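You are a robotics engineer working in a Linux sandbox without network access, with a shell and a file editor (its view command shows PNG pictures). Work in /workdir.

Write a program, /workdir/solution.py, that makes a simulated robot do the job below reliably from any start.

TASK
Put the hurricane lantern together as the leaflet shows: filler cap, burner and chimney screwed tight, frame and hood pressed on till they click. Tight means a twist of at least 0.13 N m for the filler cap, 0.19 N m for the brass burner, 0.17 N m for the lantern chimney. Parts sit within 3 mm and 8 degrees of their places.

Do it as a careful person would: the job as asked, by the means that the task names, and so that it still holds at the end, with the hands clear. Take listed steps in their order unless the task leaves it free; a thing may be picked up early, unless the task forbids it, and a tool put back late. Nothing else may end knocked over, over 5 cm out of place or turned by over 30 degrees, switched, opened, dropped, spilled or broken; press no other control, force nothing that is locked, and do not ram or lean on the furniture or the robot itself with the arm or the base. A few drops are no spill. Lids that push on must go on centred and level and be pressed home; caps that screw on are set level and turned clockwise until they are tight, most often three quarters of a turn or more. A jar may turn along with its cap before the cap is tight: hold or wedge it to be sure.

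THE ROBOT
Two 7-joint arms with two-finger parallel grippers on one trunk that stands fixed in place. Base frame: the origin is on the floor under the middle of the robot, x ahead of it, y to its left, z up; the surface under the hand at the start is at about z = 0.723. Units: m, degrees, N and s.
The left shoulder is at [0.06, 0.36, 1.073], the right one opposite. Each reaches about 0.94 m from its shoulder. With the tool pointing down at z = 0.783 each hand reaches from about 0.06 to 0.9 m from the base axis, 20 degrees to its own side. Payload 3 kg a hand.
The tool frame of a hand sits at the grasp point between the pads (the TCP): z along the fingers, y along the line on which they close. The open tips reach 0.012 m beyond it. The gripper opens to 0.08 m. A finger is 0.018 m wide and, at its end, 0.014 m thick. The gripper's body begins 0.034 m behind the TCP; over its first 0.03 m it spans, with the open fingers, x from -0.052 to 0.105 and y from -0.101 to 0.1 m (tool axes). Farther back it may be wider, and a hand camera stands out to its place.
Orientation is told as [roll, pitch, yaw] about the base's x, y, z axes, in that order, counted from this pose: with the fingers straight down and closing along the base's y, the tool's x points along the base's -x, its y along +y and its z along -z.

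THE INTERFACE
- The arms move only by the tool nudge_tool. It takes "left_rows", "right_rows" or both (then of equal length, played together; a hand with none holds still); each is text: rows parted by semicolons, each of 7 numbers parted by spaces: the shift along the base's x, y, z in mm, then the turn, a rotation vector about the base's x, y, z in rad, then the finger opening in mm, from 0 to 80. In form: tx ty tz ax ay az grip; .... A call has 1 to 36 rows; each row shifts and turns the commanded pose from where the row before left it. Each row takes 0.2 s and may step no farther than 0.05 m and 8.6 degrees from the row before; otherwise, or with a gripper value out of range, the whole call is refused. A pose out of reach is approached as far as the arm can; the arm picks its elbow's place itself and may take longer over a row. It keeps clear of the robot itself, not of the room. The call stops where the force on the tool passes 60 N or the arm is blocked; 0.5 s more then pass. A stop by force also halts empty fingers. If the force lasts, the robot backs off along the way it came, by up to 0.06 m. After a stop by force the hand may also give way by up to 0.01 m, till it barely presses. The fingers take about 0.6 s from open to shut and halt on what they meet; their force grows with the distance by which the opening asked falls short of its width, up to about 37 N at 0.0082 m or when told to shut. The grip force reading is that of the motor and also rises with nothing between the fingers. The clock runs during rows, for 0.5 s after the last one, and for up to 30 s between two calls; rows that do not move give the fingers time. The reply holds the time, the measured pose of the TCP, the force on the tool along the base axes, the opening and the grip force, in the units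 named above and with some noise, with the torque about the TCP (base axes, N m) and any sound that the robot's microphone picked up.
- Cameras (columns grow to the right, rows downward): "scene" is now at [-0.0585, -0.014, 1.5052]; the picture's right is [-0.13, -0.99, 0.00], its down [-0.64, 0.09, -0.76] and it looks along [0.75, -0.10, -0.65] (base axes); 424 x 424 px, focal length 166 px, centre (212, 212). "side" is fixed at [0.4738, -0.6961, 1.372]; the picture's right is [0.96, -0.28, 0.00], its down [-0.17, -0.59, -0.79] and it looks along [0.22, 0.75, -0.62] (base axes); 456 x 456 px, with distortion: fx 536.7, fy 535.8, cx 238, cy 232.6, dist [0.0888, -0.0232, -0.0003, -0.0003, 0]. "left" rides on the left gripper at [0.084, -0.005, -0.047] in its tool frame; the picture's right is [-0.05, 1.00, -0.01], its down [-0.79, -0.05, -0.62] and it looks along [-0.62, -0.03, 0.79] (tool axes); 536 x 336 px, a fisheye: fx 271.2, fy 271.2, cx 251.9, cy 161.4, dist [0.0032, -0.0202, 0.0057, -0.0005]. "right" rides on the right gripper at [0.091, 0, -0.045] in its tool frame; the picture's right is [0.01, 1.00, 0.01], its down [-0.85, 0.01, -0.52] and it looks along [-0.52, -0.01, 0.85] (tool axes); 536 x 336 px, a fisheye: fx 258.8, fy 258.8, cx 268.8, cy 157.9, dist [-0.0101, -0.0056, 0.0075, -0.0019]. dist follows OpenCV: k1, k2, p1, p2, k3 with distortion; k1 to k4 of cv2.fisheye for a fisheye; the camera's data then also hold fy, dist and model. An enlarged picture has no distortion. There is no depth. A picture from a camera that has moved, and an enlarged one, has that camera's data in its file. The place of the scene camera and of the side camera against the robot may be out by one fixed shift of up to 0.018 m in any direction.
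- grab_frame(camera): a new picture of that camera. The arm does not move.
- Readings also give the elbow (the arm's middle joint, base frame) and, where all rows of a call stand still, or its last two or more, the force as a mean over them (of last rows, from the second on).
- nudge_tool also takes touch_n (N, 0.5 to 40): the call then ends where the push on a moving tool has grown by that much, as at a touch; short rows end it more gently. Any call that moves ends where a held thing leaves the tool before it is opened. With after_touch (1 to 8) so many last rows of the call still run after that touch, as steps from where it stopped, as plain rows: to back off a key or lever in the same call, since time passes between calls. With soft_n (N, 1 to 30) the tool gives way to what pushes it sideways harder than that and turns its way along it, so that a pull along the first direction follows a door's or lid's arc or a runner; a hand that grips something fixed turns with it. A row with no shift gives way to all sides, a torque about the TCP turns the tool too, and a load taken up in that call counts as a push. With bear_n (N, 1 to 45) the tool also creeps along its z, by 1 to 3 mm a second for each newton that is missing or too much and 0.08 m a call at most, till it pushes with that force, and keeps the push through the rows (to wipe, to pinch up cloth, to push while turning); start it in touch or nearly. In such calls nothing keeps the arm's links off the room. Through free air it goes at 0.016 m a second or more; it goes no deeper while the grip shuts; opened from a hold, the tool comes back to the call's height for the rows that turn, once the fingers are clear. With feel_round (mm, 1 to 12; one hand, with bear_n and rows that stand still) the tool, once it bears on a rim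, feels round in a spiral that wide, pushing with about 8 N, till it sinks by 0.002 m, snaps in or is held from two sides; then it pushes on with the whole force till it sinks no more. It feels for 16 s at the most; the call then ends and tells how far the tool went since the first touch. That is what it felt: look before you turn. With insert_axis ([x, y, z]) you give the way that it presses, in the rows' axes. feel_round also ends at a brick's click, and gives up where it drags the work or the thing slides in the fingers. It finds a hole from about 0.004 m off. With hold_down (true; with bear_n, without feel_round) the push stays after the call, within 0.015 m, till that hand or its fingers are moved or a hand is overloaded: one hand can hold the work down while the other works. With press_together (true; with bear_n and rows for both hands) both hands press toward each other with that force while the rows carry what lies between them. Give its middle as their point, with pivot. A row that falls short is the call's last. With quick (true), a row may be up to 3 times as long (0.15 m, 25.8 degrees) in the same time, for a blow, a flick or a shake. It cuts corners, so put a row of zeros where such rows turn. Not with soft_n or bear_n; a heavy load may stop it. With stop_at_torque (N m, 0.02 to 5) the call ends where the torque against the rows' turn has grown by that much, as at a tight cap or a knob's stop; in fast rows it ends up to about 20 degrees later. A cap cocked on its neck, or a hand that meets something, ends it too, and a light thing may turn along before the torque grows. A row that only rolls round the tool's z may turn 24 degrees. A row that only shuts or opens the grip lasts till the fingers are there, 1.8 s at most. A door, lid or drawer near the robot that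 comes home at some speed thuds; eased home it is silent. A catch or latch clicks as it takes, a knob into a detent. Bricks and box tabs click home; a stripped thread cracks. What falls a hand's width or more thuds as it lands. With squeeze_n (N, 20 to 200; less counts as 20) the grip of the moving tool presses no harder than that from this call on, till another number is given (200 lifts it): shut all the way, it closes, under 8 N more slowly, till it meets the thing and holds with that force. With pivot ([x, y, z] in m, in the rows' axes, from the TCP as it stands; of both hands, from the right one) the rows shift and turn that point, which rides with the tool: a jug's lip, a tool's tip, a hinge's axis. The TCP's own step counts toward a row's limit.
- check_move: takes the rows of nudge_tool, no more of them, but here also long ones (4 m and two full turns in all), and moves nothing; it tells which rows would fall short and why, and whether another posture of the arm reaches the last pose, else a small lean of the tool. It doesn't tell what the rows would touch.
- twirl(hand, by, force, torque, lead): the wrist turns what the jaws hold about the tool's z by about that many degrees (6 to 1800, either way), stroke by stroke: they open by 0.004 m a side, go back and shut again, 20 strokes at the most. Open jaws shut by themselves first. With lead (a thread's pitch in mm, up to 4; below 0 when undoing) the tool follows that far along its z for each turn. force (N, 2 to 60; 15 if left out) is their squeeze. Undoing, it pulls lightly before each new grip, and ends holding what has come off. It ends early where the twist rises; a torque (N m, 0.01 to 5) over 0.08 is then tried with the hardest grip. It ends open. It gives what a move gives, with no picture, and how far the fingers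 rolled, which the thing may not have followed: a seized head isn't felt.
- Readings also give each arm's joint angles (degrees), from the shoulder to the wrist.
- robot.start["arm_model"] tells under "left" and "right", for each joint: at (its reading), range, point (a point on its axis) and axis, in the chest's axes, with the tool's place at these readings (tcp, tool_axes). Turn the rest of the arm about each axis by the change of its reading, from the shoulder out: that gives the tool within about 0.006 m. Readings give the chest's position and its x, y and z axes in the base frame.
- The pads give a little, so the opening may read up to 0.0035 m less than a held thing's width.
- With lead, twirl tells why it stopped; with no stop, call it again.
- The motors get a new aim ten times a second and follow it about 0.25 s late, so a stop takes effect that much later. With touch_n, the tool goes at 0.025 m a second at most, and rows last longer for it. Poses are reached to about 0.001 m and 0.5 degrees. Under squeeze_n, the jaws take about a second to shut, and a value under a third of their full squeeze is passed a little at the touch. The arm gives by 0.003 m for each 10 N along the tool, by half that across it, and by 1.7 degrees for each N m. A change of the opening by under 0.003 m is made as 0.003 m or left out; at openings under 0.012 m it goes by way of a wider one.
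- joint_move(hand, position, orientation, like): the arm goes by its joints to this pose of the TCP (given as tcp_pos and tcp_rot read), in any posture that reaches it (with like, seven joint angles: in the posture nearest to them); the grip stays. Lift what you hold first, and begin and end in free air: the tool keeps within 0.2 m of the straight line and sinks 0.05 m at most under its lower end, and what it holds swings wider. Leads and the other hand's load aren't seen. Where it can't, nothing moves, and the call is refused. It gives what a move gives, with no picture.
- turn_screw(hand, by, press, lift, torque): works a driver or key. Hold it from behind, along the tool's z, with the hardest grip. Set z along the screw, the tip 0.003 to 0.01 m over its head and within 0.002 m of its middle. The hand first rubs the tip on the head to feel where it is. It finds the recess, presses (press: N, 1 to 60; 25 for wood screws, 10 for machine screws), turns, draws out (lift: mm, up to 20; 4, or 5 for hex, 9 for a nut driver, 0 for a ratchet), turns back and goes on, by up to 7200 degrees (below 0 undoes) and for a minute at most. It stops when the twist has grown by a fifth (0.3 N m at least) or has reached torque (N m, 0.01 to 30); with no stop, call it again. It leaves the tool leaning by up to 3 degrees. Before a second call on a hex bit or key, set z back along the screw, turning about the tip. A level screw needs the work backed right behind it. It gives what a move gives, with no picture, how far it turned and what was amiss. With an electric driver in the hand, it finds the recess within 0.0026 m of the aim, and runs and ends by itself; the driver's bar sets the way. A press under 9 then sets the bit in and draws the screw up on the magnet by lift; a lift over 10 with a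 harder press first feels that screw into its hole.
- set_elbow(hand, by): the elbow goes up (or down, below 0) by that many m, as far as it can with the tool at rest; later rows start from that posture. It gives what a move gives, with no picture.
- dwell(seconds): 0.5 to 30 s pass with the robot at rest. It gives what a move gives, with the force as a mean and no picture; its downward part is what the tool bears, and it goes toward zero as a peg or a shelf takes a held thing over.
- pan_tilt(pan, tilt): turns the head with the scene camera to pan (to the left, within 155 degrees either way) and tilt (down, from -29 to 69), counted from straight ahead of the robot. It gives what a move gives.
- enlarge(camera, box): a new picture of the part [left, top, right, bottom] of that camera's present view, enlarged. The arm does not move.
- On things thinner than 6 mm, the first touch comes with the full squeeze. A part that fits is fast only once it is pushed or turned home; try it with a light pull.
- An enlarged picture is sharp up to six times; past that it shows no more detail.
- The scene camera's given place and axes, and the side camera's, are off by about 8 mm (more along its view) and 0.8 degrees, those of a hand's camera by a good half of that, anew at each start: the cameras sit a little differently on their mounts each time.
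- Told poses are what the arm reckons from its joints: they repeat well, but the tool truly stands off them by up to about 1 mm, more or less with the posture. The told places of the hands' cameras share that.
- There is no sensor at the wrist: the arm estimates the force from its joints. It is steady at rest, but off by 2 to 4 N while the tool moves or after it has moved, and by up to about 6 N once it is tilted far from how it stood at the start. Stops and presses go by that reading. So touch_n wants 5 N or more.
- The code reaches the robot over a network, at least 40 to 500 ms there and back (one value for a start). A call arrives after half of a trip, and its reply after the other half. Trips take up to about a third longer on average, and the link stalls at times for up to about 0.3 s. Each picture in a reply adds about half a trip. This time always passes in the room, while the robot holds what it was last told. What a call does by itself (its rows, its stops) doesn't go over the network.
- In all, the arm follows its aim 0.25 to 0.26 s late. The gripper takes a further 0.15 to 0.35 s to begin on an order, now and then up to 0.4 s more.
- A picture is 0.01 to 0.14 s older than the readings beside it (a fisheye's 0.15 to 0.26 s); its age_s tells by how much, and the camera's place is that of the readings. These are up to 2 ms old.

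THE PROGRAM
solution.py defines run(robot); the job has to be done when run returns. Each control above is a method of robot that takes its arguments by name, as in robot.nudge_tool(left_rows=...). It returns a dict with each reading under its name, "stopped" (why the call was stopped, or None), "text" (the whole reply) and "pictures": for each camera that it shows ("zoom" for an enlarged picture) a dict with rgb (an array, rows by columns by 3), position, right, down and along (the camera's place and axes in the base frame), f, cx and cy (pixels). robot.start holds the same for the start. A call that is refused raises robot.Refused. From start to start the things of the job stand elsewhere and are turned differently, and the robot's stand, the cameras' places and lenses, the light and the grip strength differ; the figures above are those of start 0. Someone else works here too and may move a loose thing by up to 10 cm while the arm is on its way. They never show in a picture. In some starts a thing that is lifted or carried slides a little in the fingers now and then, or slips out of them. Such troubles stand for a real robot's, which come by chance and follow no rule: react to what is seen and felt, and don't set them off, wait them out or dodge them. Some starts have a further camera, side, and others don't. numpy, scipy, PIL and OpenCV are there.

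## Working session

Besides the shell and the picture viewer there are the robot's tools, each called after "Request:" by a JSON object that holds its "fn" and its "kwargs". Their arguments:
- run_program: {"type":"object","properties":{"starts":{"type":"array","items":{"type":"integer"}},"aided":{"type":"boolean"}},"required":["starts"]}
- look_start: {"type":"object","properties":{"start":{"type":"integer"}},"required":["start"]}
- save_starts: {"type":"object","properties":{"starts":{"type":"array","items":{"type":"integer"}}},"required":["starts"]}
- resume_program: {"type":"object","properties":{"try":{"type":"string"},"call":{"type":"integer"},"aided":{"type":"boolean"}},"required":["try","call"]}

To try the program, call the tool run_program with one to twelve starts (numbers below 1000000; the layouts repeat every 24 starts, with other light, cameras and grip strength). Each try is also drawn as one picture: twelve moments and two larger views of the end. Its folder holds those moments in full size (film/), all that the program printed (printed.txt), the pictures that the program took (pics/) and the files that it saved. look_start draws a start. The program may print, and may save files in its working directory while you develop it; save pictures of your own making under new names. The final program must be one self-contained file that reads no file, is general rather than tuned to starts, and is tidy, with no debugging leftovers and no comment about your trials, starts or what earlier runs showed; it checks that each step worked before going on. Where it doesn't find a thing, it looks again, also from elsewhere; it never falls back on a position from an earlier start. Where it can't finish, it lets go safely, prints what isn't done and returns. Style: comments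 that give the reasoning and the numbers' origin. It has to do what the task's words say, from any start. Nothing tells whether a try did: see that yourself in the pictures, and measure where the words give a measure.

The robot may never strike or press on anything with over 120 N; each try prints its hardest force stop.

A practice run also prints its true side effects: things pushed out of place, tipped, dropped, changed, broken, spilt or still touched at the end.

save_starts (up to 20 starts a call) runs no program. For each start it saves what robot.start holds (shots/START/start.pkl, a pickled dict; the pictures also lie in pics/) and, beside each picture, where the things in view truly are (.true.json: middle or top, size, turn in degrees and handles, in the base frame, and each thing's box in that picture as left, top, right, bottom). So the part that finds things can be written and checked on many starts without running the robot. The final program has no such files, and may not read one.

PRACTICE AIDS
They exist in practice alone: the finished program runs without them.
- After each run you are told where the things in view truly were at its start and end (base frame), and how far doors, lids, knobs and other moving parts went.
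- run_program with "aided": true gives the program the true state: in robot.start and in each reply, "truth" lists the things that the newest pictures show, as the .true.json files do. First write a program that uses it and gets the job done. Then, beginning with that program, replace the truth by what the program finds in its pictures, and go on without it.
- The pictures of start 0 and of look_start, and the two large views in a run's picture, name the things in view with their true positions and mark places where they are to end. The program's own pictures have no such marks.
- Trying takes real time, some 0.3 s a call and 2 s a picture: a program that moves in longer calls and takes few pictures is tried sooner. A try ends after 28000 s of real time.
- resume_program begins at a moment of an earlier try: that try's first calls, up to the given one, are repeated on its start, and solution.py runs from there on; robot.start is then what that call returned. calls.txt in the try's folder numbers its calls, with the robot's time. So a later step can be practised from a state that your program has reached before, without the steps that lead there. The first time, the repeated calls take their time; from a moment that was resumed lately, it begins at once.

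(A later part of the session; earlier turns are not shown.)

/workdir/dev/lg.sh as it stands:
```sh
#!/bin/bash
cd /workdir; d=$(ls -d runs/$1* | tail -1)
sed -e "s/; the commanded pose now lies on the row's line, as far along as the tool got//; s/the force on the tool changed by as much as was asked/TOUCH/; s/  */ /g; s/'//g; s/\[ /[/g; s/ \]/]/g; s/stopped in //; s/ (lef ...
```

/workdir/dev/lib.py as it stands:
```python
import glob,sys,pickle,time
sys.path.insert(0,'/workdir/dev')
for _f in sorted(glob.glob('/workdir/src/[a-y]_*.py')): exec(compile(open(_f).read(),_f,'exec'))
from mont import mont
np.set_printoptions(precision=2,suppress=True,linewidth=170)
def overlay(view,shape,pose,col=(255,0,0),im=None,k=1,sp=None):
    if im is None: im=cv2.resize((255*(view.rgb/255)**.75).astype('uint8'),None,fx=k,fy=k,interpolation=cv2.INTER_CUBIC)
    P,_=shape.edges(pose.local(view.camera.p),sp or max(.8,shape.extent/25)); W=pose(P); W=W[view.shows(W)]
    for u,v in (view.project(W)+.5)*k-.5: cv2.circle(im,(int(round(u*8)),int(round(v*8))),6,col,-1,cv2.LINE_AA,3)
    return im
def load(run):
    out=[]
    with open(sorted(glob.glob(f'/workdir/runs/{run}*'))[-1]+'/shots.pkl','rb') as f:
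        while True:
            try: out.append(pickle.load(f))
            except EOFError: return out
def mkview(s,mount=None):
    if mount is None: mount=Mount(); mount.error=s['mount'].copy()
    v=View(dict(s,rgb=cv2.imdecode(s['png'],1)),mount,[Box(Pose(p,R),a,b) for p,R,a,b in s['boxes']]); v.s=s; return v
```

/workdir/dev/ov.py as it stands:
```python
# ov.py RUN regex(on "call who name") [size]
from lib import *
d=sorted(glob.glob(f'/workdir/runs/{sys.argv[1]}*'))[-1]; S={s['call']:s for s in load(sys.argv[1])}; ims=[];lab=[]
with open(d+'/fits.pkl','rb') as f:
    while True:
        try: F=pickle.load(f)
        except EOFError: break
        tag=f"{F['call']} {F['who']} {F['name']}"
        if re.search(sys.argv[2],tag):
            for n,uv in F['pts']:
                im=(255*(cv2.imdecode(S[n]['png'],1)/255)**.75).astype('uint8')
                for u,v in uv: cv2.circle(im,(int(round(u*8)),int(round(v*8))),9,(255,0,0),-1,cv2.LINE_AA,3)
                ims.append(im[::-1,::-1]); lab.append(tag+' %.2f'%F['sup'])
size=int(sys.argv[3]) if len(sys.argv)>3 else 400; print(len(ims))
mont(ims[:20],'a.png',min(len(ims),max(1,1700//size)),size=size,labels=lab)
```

```bash
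cd /workdir && dev/lg.sh 020 | tail -n +151 | grep -v "settle" | awk 'NR<22 || NR>100' | cut -c1-150 | sed -e 's/ t[0-9]* l / /' | head -130
```

```text
 #149 roll [697. 70.6 776.8] [-0.4 -0.1 39.4] F[-0.2 -0.7 1.1] Mz0.09 w20.8 [row 4: the torque grew by the amount asked; the commanded pose is 
 #150 press [696.9 70.5 776.8] [-0.6 -0.2 39.4] F[-0.5 -0.2 14.9] Mz0.09 w20.8 
 #151 roll [697. 70.5 776.8] [-0.6 -0.4 34.7] F[-0.3 -0.5 15.7] Mz0.08 w20.8 
 #152 press [696.9 70.7 777.] [-0.5 -0.3 34.7] F[0.2 0. -1.6] Mz0.08 w20.8 
 #153 jaws [697.6 70.6 777.7] [-0.5 -0.3 34.7] F[0.1 -0.1 -0.3] Mz0.06 w32.0 
 fit screw tank [737.9 74.4 726.6] d [0.3 -0.2 -0.1] tilt 0.2 yaw -84.2 sup 0.65 err[-0.1 0.4 -0.7] t0
 #155 screw [697.4 69.9 775.3] [-0.3 0.2 57.7] F[0.1 -0.1 -1.7] Mz0.06 w32.0 
 #157 jaws [696.9 70.2 775.5] [0.3 0.1 57.7] F[-0.1 -0.5 -1.2] Mz0.05 w21.1 
 #158 press [696.8 70.2 775.4] [0.2 0. 57.7] F[-0.8 -0.1 13.6] Mz0.05 w21.1 
 #159 press [696.8 70.2 775.5] [0.1 0. 57.7] F[1.3 -1.7 16.1] Mz0.05 w21.1 
 #160 roll [697. 69.7 775.4] [0.2 -0.2 22.8] F[-0.9 -0.9 0.6] Mz0.11 w21.1 [row 8: the torque grew by the amount asked; the commanded pose is n
 #161 press [696.7 69.8 775.3] [0.1 -0.4 22.7] F[2. -2.1 12.9] Mz0.1 w21.1 
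 #162 press [696.7 69.8 775.3] [0.1 -0.5 22.7] F[0.5 -1.3 16.8] Mz0.1 w21.1 
 #163 roll [696.4 69.7 775.3] [0. -0.5 18.2] F[-1. -0.8 17.] Mz0.29 w21.1 
 #164 press [696.7 69.7 775.3] [0.1 -0.3 18.] F[-0.9 0. 2.] Mz0.15 w21.1 
 #165 jaws [695.8 69.6 774.4] [0.1 -0.2 18.] F[-0.9 -0.7 -0.7] Mz0.14 w32.0 
 fit screw tank [737.4 69. 726.6] d [-0.7 1.1 0.] tilt 0.2 yaw -91.4 sup 0.65 err[-0.6 1. -0.6] t0
 #167 screw [696.5 70.2 775.7] [0. -0.2 50.2] F[0.5 0.8 -0.8] Mz-0.01 w32.0 
 #170 jaws [696.7 70.2 776.1] [-0.3 0.2 50.6] F[1. 0.3 -1.] Mz0.04 w20.5 
 #171 press [696.5 70.2 775.9] [-0.7 0. 50.7] F[2.8 -0.2 19.2] Mz0.04 w20.5 
 #172 press [696.5 70.2 775.8] [-0.8 0. 50.7] F[0.8 1.1 23.3] Mz0.03 w20.5 
 #246 jaws [728.1 69.2 782.7] [0. 0.2 40.4] F[-1. -1.1 -0.4] Mz0.07 w33.0 
 #247 press [728.1 69.1 782.6] [-0.1 0.1 40.4] F[-2.4 -0.2 15.4] Mz0.07 w33.0 
 #248 roll [728.1 68.7 782.1] [0. -0.6 -63.5] F[-1.8 1.5 12.4] Mz0.05 w33.0 
 #249 press [728.1 68.7 782.2] [0. -0.6 -63.5] F[-0.3 0. 2.4] Mz0.06 w33.0 
 #250 jaws [727.7 69.6 779.9] [0.2 -0.1 -63.5] F[-0.4 0.4 -0.8] Mz0.07 w42.9 
 fit screw tank [728. 69.2 726.6] d [-0. 0.1 0.] tilt 0.4 yaw -101.7 sup 0.61 err[0. 1.2 -0.8] t0
 #252 screw [727. 69.4 781.] [-0.4 -0.2 40.2] F[0.6 0.6 -1.5] Mz0.07 w42.9 
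 #255 jaws [727.8 68.9 782.1] [0.3 -0.1 40.1] F[0.9 0.3 -2.] Mz0.05 w32.0 
 #256 press [727.8 68.9 782.] [0.2 -0.1 40.1] F[-0.6 1.2 13.9] Mz0.05 w32.0 
 #257 roll [728.2 69. 781.6] [0.3 -0.3 -53.7] F[0.4 -0.5 -0.4] Mz0.23 w32.0 [row 17: the torque grew by the amount asked; the commanded pose is
 #258 press [728.2 69. 781.6] [0.3 -0.3 -53.7] F[-0.7 0.1 13.8] Mz0.23 w32.0 
 #259 roll [728.2 69. 781.6] [0.3 -0.4 -58.6] F[-0.2 -0.1 14.2] Mz0.25 w32.0 
 #260 press [728.2 69. 781.6] [0.3 -0.3 -58.6] F[0.6 -0.4 0.2] Mz0.24 w32.0 
 #261 jaws [728.2 69. 781.5] [0.3 -0.3 -58.6] F[0.4 -0.3 0.1] Mz0.24 w43.2 
 fit screw tank [728.1 69.3 726.7] d [0.1 0.1 0.1] tilt 0.4 yaw -101.5 sup 0.60 err[0.1 1.3 -0.8] t0
 #263 screw [727.8 68.5 781.4] [0. 0.1 40.3] F[-0.7 0.7 -0.8] Mz0.06 w43.2 
 #266 jaws [728.1 69.6 781.1] [0. 0.1 40.7] F[-1.9 1.3 -0.5] Mz0.08 w32.7 
 #267 press [728.1 69.6 781.] [0. 0. 40.7] F[0.3 1.1 14.5] Mz0.07 w32.7 
 #268 press [728.1 69.6 781.] [-0.1 0. 40.7] F[-0.5 0.1 17.5] Mz0.08 w32.7 
 #269 roll [727.9 69.1 780.6] [0.1 -0.7 -63.2] F[1. 0.7 17.3] Mz0.19 w32.7 
 #270 press [728. 69.1 780.6] [0.1 -0.6 -63.3] F[-0.4 0.2 2.7] Mz0.18 w32.7 
 #271 jaws [727.7 69.3 778.7] [0.1 -0.3 -63.2] F[0.7 0.4 0.] Mz0.11 w42.9 
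 fit screw tank [727.8 70.1 726.7] d [-0.4 0.8 0.1] tilt 0.4 yaw -101.5 sup 0.62 err[-0.2 1.1 -0.7] t0
 #273 screw [727.8 69.7 779.5] [-0.1 0.1 40.2] F[-0.5 0. -1.6] Mz0.16 w42.9 
 #276 jaws [728.8 70.1 780.1] [0.1 -0.1 40.6] F[-0.2 0.3 -1.1] Mz0.17 w32.7 
 #277 press [728.5 70.2 780.] [0. -0.1 40.6] F[1.4 0.8 14.1] Mz0.18 w32.7 
 #278 press [728.5 70.2 780.] [0. -0.2 40.6] F[0.5 1.1 15.8] Mz0.18 w32.7 
 #279 roll [728. 68.3 779.6] [0.1 -0.3 -63.4] F[-0.1 -2.6 15.9] Mz0.06 w32.7 
 #280 press [728. 69.4 779.7] [0.1 -0.1 -63.4] F[-0.4 -2.9 1.7] Mz0.05 w32.7 
 #281 jaws [727.9 69.7 778.5] [0.3 0.4 -63.4] F[-0.4 0.1 -0.8] Mz0.06 w42.6 
 fit screw tank [727.2 71. 726.7] d [-0.6 0.9 -0.] tilt 0.4 yaw -101.4 sup 0.62 err[0.2 1. -0.8] t0
 #283 screw [728.4 70.6 779.9] [-0.1 0. 40.3] F[-0.2 1.1 -0.6] Mz0.05 w42.6 
 #285 jaws [727.5 71.6 779.7] [-0.1 -0.1 40.8] F[-0.4 1.8 -1.1] Mz0.06 w32.7 
 #286 press [727.4 71.6 779.6] [-0.2 -0.2 40.8] F[1.1 1.9 13.9] Mz0.05 w32.7 
 #287 press [727.4 71.5 779.6] [-0.2 -0.2 40.8] F[0.1 2.5 15.7] Mz0.04 w32.7 
 #288 roll [727.3 71.3 779.2] [0. -0.6 -63.] F[0.3 1.8 15.3] Mz-0.09 w32.7 
 #289 press [727.1 71.4 779.6] [0.3 -0.3 -63.1] F[0.9 -0.1 0.8] Mz-0.06 w32.7 
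 #290 jaws [727.1 71.4 777.6] [0.5 0.1 -63.1] F[-0.1 -0.1 -2.] Mz0.01 w42.6 
 fit screw tank [727.2 71.8 726.6] d [-0. 0.9 -0.1] tilt 0.5 yaw -101.2 sup 0.61 err[0.2 0.8 -0.9] t0
 #292 screw [727. 71.4 778.7] [0.1 -0.3 40.5] F[0.2 0. -0.5] Mz0.07 w42.6 
 #295 jaws [727.3 71.9 779.3] [0.1 -0.3 40.5] F[-0.5 0. -0.8] Mz0.13 w32.7 
 #296 press [727.3 71.9 779.3] [0. -0.4 40.5] F[-2. 0.8 15.] Mz0.13 w32.7 
 #297 roll [727.3 71.5 778.6] [0.1 -0.4 -63.1] F[-1.1 -0.2 12.8] Mz0.06 w32.7 
 #298 press [727.4 71.6 778.7] [0.1 -0.3 -63.1] F[-1.3 -0.2 0.7] Mz0.06 w32.7 
 #299 jaws [726.6 71.9 776.6] [0.3 0.2 -63.4] F[-0.5 0.1 -1.8] Mz0.09 w42.6 
 fit screw tank [727.2 72.5 726.6] d [0. 0.7 0.] tilt 0.5 yaw -101.2 sup 0.63 err[0.2 1.5 -0.8] t0
 #301 screw [728.5 72.1 778.9] [0.1 -0.1 40.8] F[0.4 1.4 -1.7] Mz0.02 w42.6 
 #304 jaws [727.3 71.9 779.1] [0.1 -0.2 40.8] F[0.4 1.1 -2.] Mz0.04 w32.3 
 #305 press [727.3 72. 779.1] [0. -0.2 40.8] F[-0.5 0.2 13.5] Mz0.05 w32.3 
 #306 press [727.3 72. 779.1] [0. -0.2 40.8] F[1.8 -0.1 14.5] Mz0.03 w32.3 
 #307 roll [727.2 72. 778.5] [0.2 -0.5 -63.3] F[1.9 -1.8 14.2] Mz0.09 w32.3 
 #308 press [727.5 71.9 778.5] [0.2 -0.4 -63.3] F[-0.6 -0.1 1.2] Mz0.07 w32.3 
 #309 jaws [727.1 72.3 776.6] [0.4 0. -63.3] F[0.1 -0.3 -0.8] Mz0.15 w43.6 
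 fit screw tank [728.1 72.6 726.8] d [0.9 0.1 0.2] tilt 0.5 yaw -101.4 sup 0.61 err[1.1 1.6 -0.7] t0
 #311 screw [728.4 72.1 777.7] [-0.2 0.3 40.8] F[-0.6 -0.5 -0.7] Mz0.02 w43.6 
 #314 jaws [728.5 71.8 778.6] [0.2 -0.1 40.8] F[0.1 -0.6 -0.7] Mz0.06 w32.7 
 #315 press [728.3 72. 778.6] [0.1 -0.1 40.8] F[-0.5 -1.4 14.8] Mz0.08 w32.7 
 #316 roll [727.8 71.2 778.3] [0.2 -0.1 -63.2] F[0.5 -3.9 12.3] Mz0.03 w32.7 
 #317 press [727.9 71.3 778.4] [0.2 0. -63.2] F[-1. -1.9 2.2] Mz0.02 w32.7 
 #318 jaws [727.9 72.3 776.3] [0.2 0. -63.2] F[-0.1 -1.3 -0.1] Mz0.06 w42.9 
 fit screw tank [727.6 72.2 726.8] d [-0.5 -0.4 0.] tilt 0.5 yaw -101.5 sup 0.63 err[-0.4 1.2 -0.7] t0
 #320 screw [727.6 72.6 777.8] [-0.2 0.3 40.4] F[1.4 -0.3 -0.5] Mz0.03 w42.9 
 #323 jaws [728.5 71.6 777.2] [-0.1 0.1 40.3] F[0.7 0.9 -0.5] Mz0.1 w32.3 
 #324 press [728.5 71.7 777.1] [-0.3 0.1 40.3] F[3.7 0.6 12.3] Mz0.09 w32.3 
 #325 press [728.4 71.8 777.1] [-0.3 0.1 40.2] F[2.1 -0.2 17.4] Mz0.11 w32.3 
 #326 roll [728.3 71.1 777.1] [-0.2 -1. -63.6] F[1.7 -3.3 16.6] Mz0.1 w32.3 
 #327 press [728.3 71.1 777.2] [-0.2 -0.8 -63.6] F[-1.4 -1.4 4.] Mz0.08 w32.3 
 #328 jaws [728.1 71.9 775.] [-0.1 -0.3 -63.6] F[-0.4 -1. 0.3] Mz0.13 w43.2 
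 fit screw tank [727.6 71.7 726.7] d [-0. -0.5 -0.1] tilt 0.5 yaw -101.6 sup 0.62 err[-0.4 0.7 -0.8] t0
 #330 screw [728.4 71.9 777.9] [-0.1 -0.3 40.2] F[-0.2 0. -1.9] Mz0.17 w43.2 
 #332 jaws [727.7 71.3 776.9] [0.2 0.1 40.5] F[-0.2 0.4 -1.8] Mz0.14 w33.0 
 #333 press [727.7 71.3 776.8] [0.1 0.1 40.5] F[-0.8 0.8 12.3] Mz0.14 w33.0 
 #334 press [727.7 71.4 776.8] [0.1 0. 40.5] F[0.6 -0.4 16.5] Mz0.15 w33.0 
 #335 roll [727.3 70.8 776.6] [0.1 -0.2 -11.5] F[-2.6 -1. -0.3] Mz0.1 w33.0 [row 10: the torque grew by the amount asked; the commanded pose is
 #336 press [727.3 70.8 776.6] [0.1 -0.3 -11.5] F[-2.3 -0.4 13.] Mz0.09 w33.0 
 #337 press [727.3 70.8 776.6] [0. -0.5 -11.5] F[-0.3 -1.9 15.5] Mz0.09 w33.0 
 #338 roll [726.9 70.8 776.6] [0. -0.5 -16.] F[-1.2 -1.2 16.5] Mz0.5 w33.0 
 #339 press [727.2 71.2 776.6] [0. -0.4 -16.6] F[-1.2 -0.3 1.7] Mz0.16 w33.0 
 #340 jaws [726.6 70.8 775.5] [0. -0.4 -16.6] F[-0.1 -0.4 -0.2] Mz0.13 w42.9 
 fit screw tank [726.6 71.1 726.7] d [-0.9 -0.7 -0.] tilt 0.5 yaw -108.8 sup 0.57 err[-0.4 1.1 -0.8] t0
 #342 screw [726.4 70.8 800.1] [0. -0.4 -16.6] F[-0.7 1.2 0.] Mz0.04 w42.9 
>> inspect burner (664s)
 #343 travel [723.6 75.7 884.5] [0.2 0.2 -48.5] F[-0.2 -0.9 -1.8] Mz0.13 w79.9 
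 #345 travel [720.8 70.3 883.9] [-0.1 0.1 1.6] F[-1.5 -0.1 -0.7] Mz0.16 w79.9 
 fit measure_lantern tank [726.7 71.4 726.] d [0. 0.4 -0.8] tilt 0.5 yaw -108.8 sup 0.61 err[-0.3 1.4 -1.6] t0
 fit inspect burner [727.1 71.1 757.9] d [0.2 -0.1 -0.4] tilt 0.3 sup 0.65 err[0. 1.2 -1.2] t0
 fit inspect burner [727.1 71.1 757.9] d [0.2 -0.1 -3.4] tilt 0.3 sup 0.65 err[-0. 1.2 -1.2] t0
 fit inspect burner [727.1 71.1 757.9] d [0.2 -0.1 -6.4] tilt 0.3 sup 0.65 err[-0. 1.2 -1.2] t0
<< inspect burner off [0.2 -0.1 -0.4] tilt 0.3 T:tank [727, 70, 750] y-109 t0 z[727, 774] | T:burner [727, 70, 775] y71 t0 z[759, 790]
 #347 assemble t598 {seconds: 0.5} 
CHECKPOINT wick call 347
>> plan wick (669s)
<< plan left lean 10
>> locate wick (669s)
 #348 travel [823.8 247.6 870.] [-0.2 -9.9 -33.9] F[-1.1 -0.4 -0.4] Mz0.04 w79.9 
 #350 travel [820.2 228.5 870.4] [0. -10.2 15.7] F[0.4 -0.9 -1.3] Mz0.08 w79.9 
 fit locate wick [842.2 236.1 726.2] d [0.4 1.5 -1.3] tilt 0.2 sup 0.78 err[-0.7 1. -0.8] t0
 fit locate wick [842.3 236. 726.3] d [0.1 -0.1 0.] tilt 0.0 sup 0.78 err[-0.7 1. -0.7] t0
>> plan wick (674s)
<< plan left lean 10
>> pick wick (674s)
 #352 travel [842.9 236. 799.4] [0.2 -9.8 -14.9] F[0.6 1.1 0.4] Mz0.0 w28.1 
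 fit pick wick [842.3 236. 726.6] d [0. -0. 0.3] tilt 0.1 sup 0.76 err[-0.7 0.9 -0.4] t0
 #354 pick [842.8 236. 799.4] [0.2 -9.8 -14.9] F[0.6 1. 0.4] Mz0.0 w28.1 
 #355 pick [843.6 235.7 777.2] [-0.2 -10.3 -15.3] F[-0.2 -0.6 -0.8] Mz0.1 w28.1 
 #358 jaws [842.9 235.9 777.3] [-0.2 -9.7 -14.8] F[0.1 -0.6 -0.5] Mz0.09 w11.9 
 #359 pick [842.6 235.9 796.8] [-0.2 -9.8 -14.8] F[0.5 -0.2 -1.2] Mz0.06 w11.9 
 fit check_hold wick [841.9 236.1 746.5] d [-0.2 -0. 0.6] tilt 0.8 sup 0.84 err[0.2 1. -0.6] t0
 fit check_hold wick [841.8 236.1 746.5] d [-0.2 -0. 0.6] tilt 0.9 sup 0.84 err[0.2 0.9 -0.6] t0
```

```bash
cd /workdir && dev/lg.sh 020 | grep -m1 "torque grew" | cut -c60-; dev/lg.sh 020 | sed -n '/#172 /,/#232 /p' | grep -v "settle" | cut -c1-130 | sed -e 's/ t[0-9]* l / /' | grep -v -e check_hold -e "press \[.*F\[.* 1[0-9]\.[0-9]*\]"; echo; dev/lg.sh 020 | sed -n '/#361 /,$p' | grep -v "settle" | cut -c1-150 | sed -e 's/ t[0-9]* l / /' | head -24; dev/lg.sh 020 | tail -8;  dev/lg.sh 020 | grep ">>" | tr '\n' ' '; cd dev; python3 ov.py 020 'inspect wick|40. locate' 280
```

```text
 -0.7 1.1] Mz0.09 w20.8 [row 4: the torque grew by the amount asked; the commanded pose is now the measured one]
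 #172 press [696.5 70.2 775.8] [-0.8 0. 50.7] F[0.8 1.1 23.3] Mz0.03 w20.5 
 #173 roll [696.1 70.4 775.9] [-0.6 -0.1 50.4] F[-0.4 0.9 0.5] Mz0.11 w20.5 [row 2: the torque grew by the amount asked; th
 #174 press [696.3 70.2 775.8] [-0.8 -0.2 50.3] F[0.5 0.3 20.3] Mz0.1 w20.5 
 #175 press [696.4 70.2 775.8] [-0.8 -0.2 50.3] F[-0.4 0.7 22.1] Mz0.09 w20.5 
 #176 roll [696.2 69.7 775.9] [-1.1 -0.2 45.9] F[2.2 -0.7 21.8] Mz0.17 w20.5 
 #177 press [696.5 70.1 776.] [-0.9 0. 45.5] F[0.1 -0.6 3.1] Mz0.1 w20.5 
 #178 jaws [696.2 70.4 773.8] [-0.9 0. 45.5] F[0.8 0.4 -0.3] Mz0.1 w31.4 
 fit screw tank [734.1 69.5 726.7] d [-3.3 0.5 0.1] tilt 0.2 yaw -95.6 sup 0.62 err[0.1 1.5 -0.6] t0
 #180 screw [693.5 73.6 776.3] [0.3 0. 46.4] F[1. -0.7 -1.] Mz0.07 w31.4 
 #183 jaws [693.5 73.4 776.] [-0.1 0. 46.4] F[0.5 -0.9 -1.2] Mz0.09 w20.5 
 #184 press [693.1 73.4 775.8] [-0.6 -0.2 46.4] F[-0.3 -0.1 24.6] Mz0.07 w20.5 
 #185 press [693.1 73.4 775.7] [-0.8 -0.3 46.4] F[-0.7 -0.8 28.8] Mz0.11 w20.5 
 #186 roll [692.8 73.7 776.] [-0.5 -0.2 46.] F[-1.6 -0.7 0.3] Mz0.04 w20.5 [row 2: the torque grew by the amount asked; the
 #187 press [693.3 73.5 775.8] [-0.9 -0.4 46.] F[-1.5 -0.5 25.] Mz0.04 w20.5 
 #188 press [693.2 73.5 775.8] [-1. -0.5 46.] F[0.2 -2. 27.7] Mz0.05 w20.5 
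 #189 roll [692.7 72.9 775.6] [-1.1 -0.6 41.5] F[-2.7 -0.9 29.] Mz0.35 w20.5 
 #190 press [692.7 72.9 775.7] [-0.9 -0.5 41.1] F[0.4 -1.3 2.4] Mz0.13 w20.5 
 #191 jaws [691.9 73.9 774.2] [-0.5 0. 40.6] F[-1.1 -0.9 -1.5] Mz0.09 w31.4 
 fit screw tank [728.3 68.7 726.6] d [-5.8 -0.7 -0.1] tilt 0.2 yaw -101.8 sup 0.60 err[0.3 0.7 -0.6] t0
 #193 screw [691.8 73.8 799.] [-0.6 -0.1 40.6] F[-0.2 -0.5 -1.8] Mz0.03 w31.4 
>> inspect cap (350s)
 #194 travel [727.1 70.1 869.1] [0.1 -0.2 -48.6] F[-0.9 1. -1.1] Mz-0.01 w79.9 
 #196 travel [726.4 69.2 868.7] [-0.2 0. 1.7] F[0.8 -0.1 -0.7] Mz0.04 w79.9 
 fit measure_lantern tank [728.3 69.1 725.9] d [0.1 0.4 -0.7] tilt 0.2 yaw -101.9 sup 0.67 err[-0.7 1.1 -1.3] t0
 fit inspect cap [688.1 77.4 758.7] d [-0. -0.1 0.7] tilt 0.7 sup 0.68 err[0.2 1.5 -0.4] t0
 fit inspect cap [688.1 77.4 758.7] d [-0. -0.1 -2.3] tilt 0.6 sup 0.68 err[0.2 1.5 -0.4] t0
 fit inspect cap [688.1 77.4 758.8] d [-0. -0.1 -5.3] tilt 0.7 sup 0.68 err[0.2 1.5 -0.4] t0
<< inspect cap off [-0. -0.1 0.7] tilt 0.7 T:tank [729, 68, 750] y-102 t0 z[727, 774] | T:cap [688, 76, 767] y-72 t0 z[759, 774]
 #198 assemble t343 {seconds: 0.5} 
CHECKPOINT burner call 198
>> plan burner (355s)
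<< plan left lean 0
>> locate burner (356s)
 #199 travel [590.4 223.5 860.6] [0.1 0. -39.4] F[-0.9 -0.5 -1.] Mz-0.03 w79.9 
 #201 travel [590. 223. 860.6] [0. -0.2 10.5] F[0.1 -0.6 -0.5] Mz0.07 w79.9 
 fit locate burner [592.1 222.3 724.8] d [0. -0.8 -1.7] tilt 0.3 sup 0.79 err[0. 0.2 -2.3] t0
 fit locate burner [592. 222.1 724.8] d [-0. -0.1 -0.] tilt 0.0 sup 0.78 err[0. 0.1 -2.2] t0
>> plan burner (360s)
<< plan left lean 0
>> pick burner (360s)
 #203 travel [591.3 221.6 776.] [0.2 0.3 -15.] F[0.3 0.1 -0.7] Mz0.07 w30.4 
 fit pick burner [592.2 222. 725.8] d [0.2 -0.1 1.] tilt 0.0 sup 0.66 err[0.2 0. -1.2] t0
 #205 pick [592.5 222.8 776.2] [-0.3 0.1 -15.] F[0.1 0.3 -1.4] Mz0.07 w30.4 
 #206 pick [591.8 221.3 758.6] [0.3 -0.1 -15.] F[0.7 0.4 -0.9] Mz0.03 w30.4 
 #209 jaws [591.9 221.1 756.9] [0.3 -0.1 -15.] F[-0.1 -0.5 -1.3] Mz-0.01 w13.5 
 #210 pick [591.4 221.8 776.9] [0.3 -0.1 -15.] F[-0.4 -0.1 -1.8] Mz0.09 w13.5 
>> insert burner (370s)
 #212 travel [728.6 68.5 813.4] [0.1 -0.5 -26.8] F[0. 0.3 -1.3] Mz0.08 w13.5 
 fit lower tank [728.4 68.9 726.2] d [0.1 -0.3 0.3] tilt 0.3 yaw -101.8 sup 0.57 err[-0.6 0.9 -1.] t0
 #215 lower [728.8 68.9 803.7] [0.2 -0.5 -26.8] F[0.5 0.4 -2.1] Mz0.07 w13.5 
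 #218 lower [728.1 68. 801.3] [0.2 -0.5 -27.2] F[0.7 0.3 -1.6] Mz0.11 w13.5 ["row 4: TOUCH"]
 #219 insert [728. 69. 804.8] [0.1 -0.5 -26.7] F[0.3 0.7 -1.8] Mz0.04 w13.5 
 fit lower tank [728.3 68.9 726.4] d [-0.1 0.1 0.2] tilt 0.3 yaw -101.8 sup 0.57 err[-0.7 0.9 -0.9] t0
 #222 lower [728.8 68.2 804.3] [0.8 -0.7 -26.7] F[0.8 -0.2 -1.9] Mz0.16 w13.5 
 #225 lower [730. 68.8 801.7] [0.1 -0.5 -26.7] F[0.1 -0.5 -1.8] Mz0.17 w13.5 ["row 5: TOUCH"]
 #226 insert [728.7 68.7 805.4] [0.4 -0.9 -26.7] F[-0.4 -0.6 -2.1] Mz0.11 w13.5 
 fit lower tank [728.2 68.8 726.4] d [-0.1 -0.1 -0.] tilt 0.3 yaw -101.8 sup 0.57 err[-0.8 0.8 -0.9] t0
 #229 lower [727.6 68.7 803.9] [0.4 -0.9 -27.2] F[-0.2 -0.7 -1.6] Mz0.09 w13.5 
 #230 lower [728.3 68.7 795.2] [0.3 -0.6 -27.2] F[-0.3 -0.8 0.1] Mz0.13 w13.5 ["row 7: TOUCH"]
 #231 jaws [728.2 68.6 795.1] [0.2 -0.5 -27.2] F[-1. -0.6 -0.7] Mz0.15 w29.7 
 #232 release [728.1 68.4 820.3] [0.3 -0.5 -27.2] F[-0.1 1.1 -1.] Mz0.13 w29.7 

 #361 travel [727.4 70.2 850.8] [0.1 -10. -33.9] F[-0.2 -1.6 0.1] Mz0.12 w11.9 
 fit check_hold wick [727. 70.8 800.4] d [-0. 0.1 -0.1] tilt 0.7 sup 0.83 err[0.2 0.5 0.4] t0
 fit check_hold wick [727. 70.8 800.4] d [-0. 0.1 -0.1] tilt 0.8 sup 0.83 err[0.2 0.5 0.3] t0
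 fit lower tank [726.6 71.3 726.3] d [-0.1 -0.1 0.4] tilt 0.5 yaw -108.7 sup 0.61 err[-0.4 1.3 -1.2] t0
 #364 lower [727.3 70.6 841.7] [-0.3 -10.2 -33.3] F[-0.5 -0.8 0.6] Mz0.12 w11.9 
 #366 lower [727.3 70.4 804.2] [0.4 -10.3 -33.9] F[-1.4 1.2 4.7] Mz0.16 w11.9 
 #367 jaws [727.1 70.3 802.] [0.4 -10.3 -33.9] F[0.3 0.4 0.8] Mz0.09 w28.1 
 #368 release [727.2 70.4 826.9] [0.4 -10.3 -33.9] F[0.4 -0.8 -1.2] Mz0.09 w28.1 
>> inspect wick (695s)
 #369 travel [719.8 78.7 901.2] [-0.5 -0.2 -48.3] F[-1.4 -0.2 -0.9] Mz0.12 w79.9 
 #371 travel [717.2 71.1 901.6] [0. 0.2 1.4] F[-0.5 0. -0.4] Mz0.05 w79.9 
 fit measure_lantern tank [726.6 71.1 726.] d [-0. -0.2 -0.3] tilt 0.5 yaw -108.8 sup 0.66 err[-0.4 1.1 -1.5] t0
 fit inspect wick [724.4 70.4 753.] d [-2.3 -0.5 -0.2] tilt 3.6 sup 0.70 err[-1. 0.5 -1.2] t0
 fit inspect wick [724.4 70.4 753.] d [-2.3 -0.5 -3.2] tilt 3.5 sup 0.70 err[-1. 0.5 -1.2] t0
 fit inspect wick [724.4 70.4 753.] d [-2.3 -0.6 -6.2] tilt 3.6 sup 0.70 err[-1. 0.5 -1.2] t0
!! TROUBLE inspect it is not home T:wick [727, 70, 780] y-163 t0 z[754, 806]
>> let_go (700s)
 #373 jaws [717.2 71.2 901.6] [0. 0.2 1.4] F[-0.4 0. -0.4] Mz0.05 w79.9 
 #374 let_go [717.1 71.5 931.] [0. 0.2 1.4] F[-1. -0.3 -1.1] Mz0.02 w79.9 
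>> survey (701s)
 #375 travel [640. 390.6 1060.5] [0.2 7.9 0.2] F[0.2 1.4 -2.6] Mz0.1 w79.9 
 #380 travel [639.9 180.2 1059.1] [0.3 7.9 -0.2] F[0. 1.2 -0.6] Mz0.0 w79.9 
 #385 travel [450.5 418.9 1013.6] [-0.4 0.3 0.1] F[1.2 -1.3 -1.4] Mz0.07 w79.9 
 #386 travel t659 r [639.9 -231.2 1059.] [-0.1 7.8 -0.1] F[-2.3 -1.8 -0.8] Mz0.05 w79.9 
 #402 travel t693 r [722.5 -445.4 866.8] [-0.1 -0.1 17.7] F[-2.4 -1.7 -0.5] Mz0.2 w79.9 
 fit locate wick [727.7 -449.8 726.3] d [4. -2.7 4.] tilt 11.8 sup 0.16 err[-2.9 -516. -28.3] t0
!! TROUBLE locate it is not where it was seen T:wick [727, 70, 780] y-163 t0 z[754, 806]
>> let_go (748s)
 #404 jaws t694 r [722.5 -445.4 866.8] [-0.1 -0.1 17.7] F[-2.4 -1.8 -0.6] Mz0.19 w79.9 
 #405 let_go t696 r [722.4 -445.7 896.7] [-0.1 -0.1 17.7] F[-2.6 -0.8 -2.9] Mz-0.14 w79.9 
 #406 travel t700 r [451.2 -419.5 1013.1] [0. 0.2 0.2] F[-3.3 -2.3 -1.3] Mz-0.23 w79.9 
END 751s
>> calibrate left (22s) >> calibrate right (36s) >> find_parts (52s) >> choose_spot (66s) >> plan tank (69s) >> plan tank (85s) >> pick tank (85s) >> set_down (94s) >> plan cap (108s) >> locate cap (109s) >> plan cap (114s) >> pick cap (114s) >> insert cap (123s) >> screw cap (136s) >> inspect cap (350s) >> plan burner (355s) >> locate burner (356s) >> plan burner (360s) >> pick burner (360s) >> insert burner (370s) >> screw burner (404s) >> inspect burner (664s) >> plan wick (669s) >> locate wick (669s) >> plan wick (674s) >> pick wick (674s) >> insert wick (683s) >> inspect wick (695s) >> let_go (700s) >> survey (701s) >> find_parts (723s) >> plan wick (733s) >> locate wick (743s) >> let_go (748s) 8
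```

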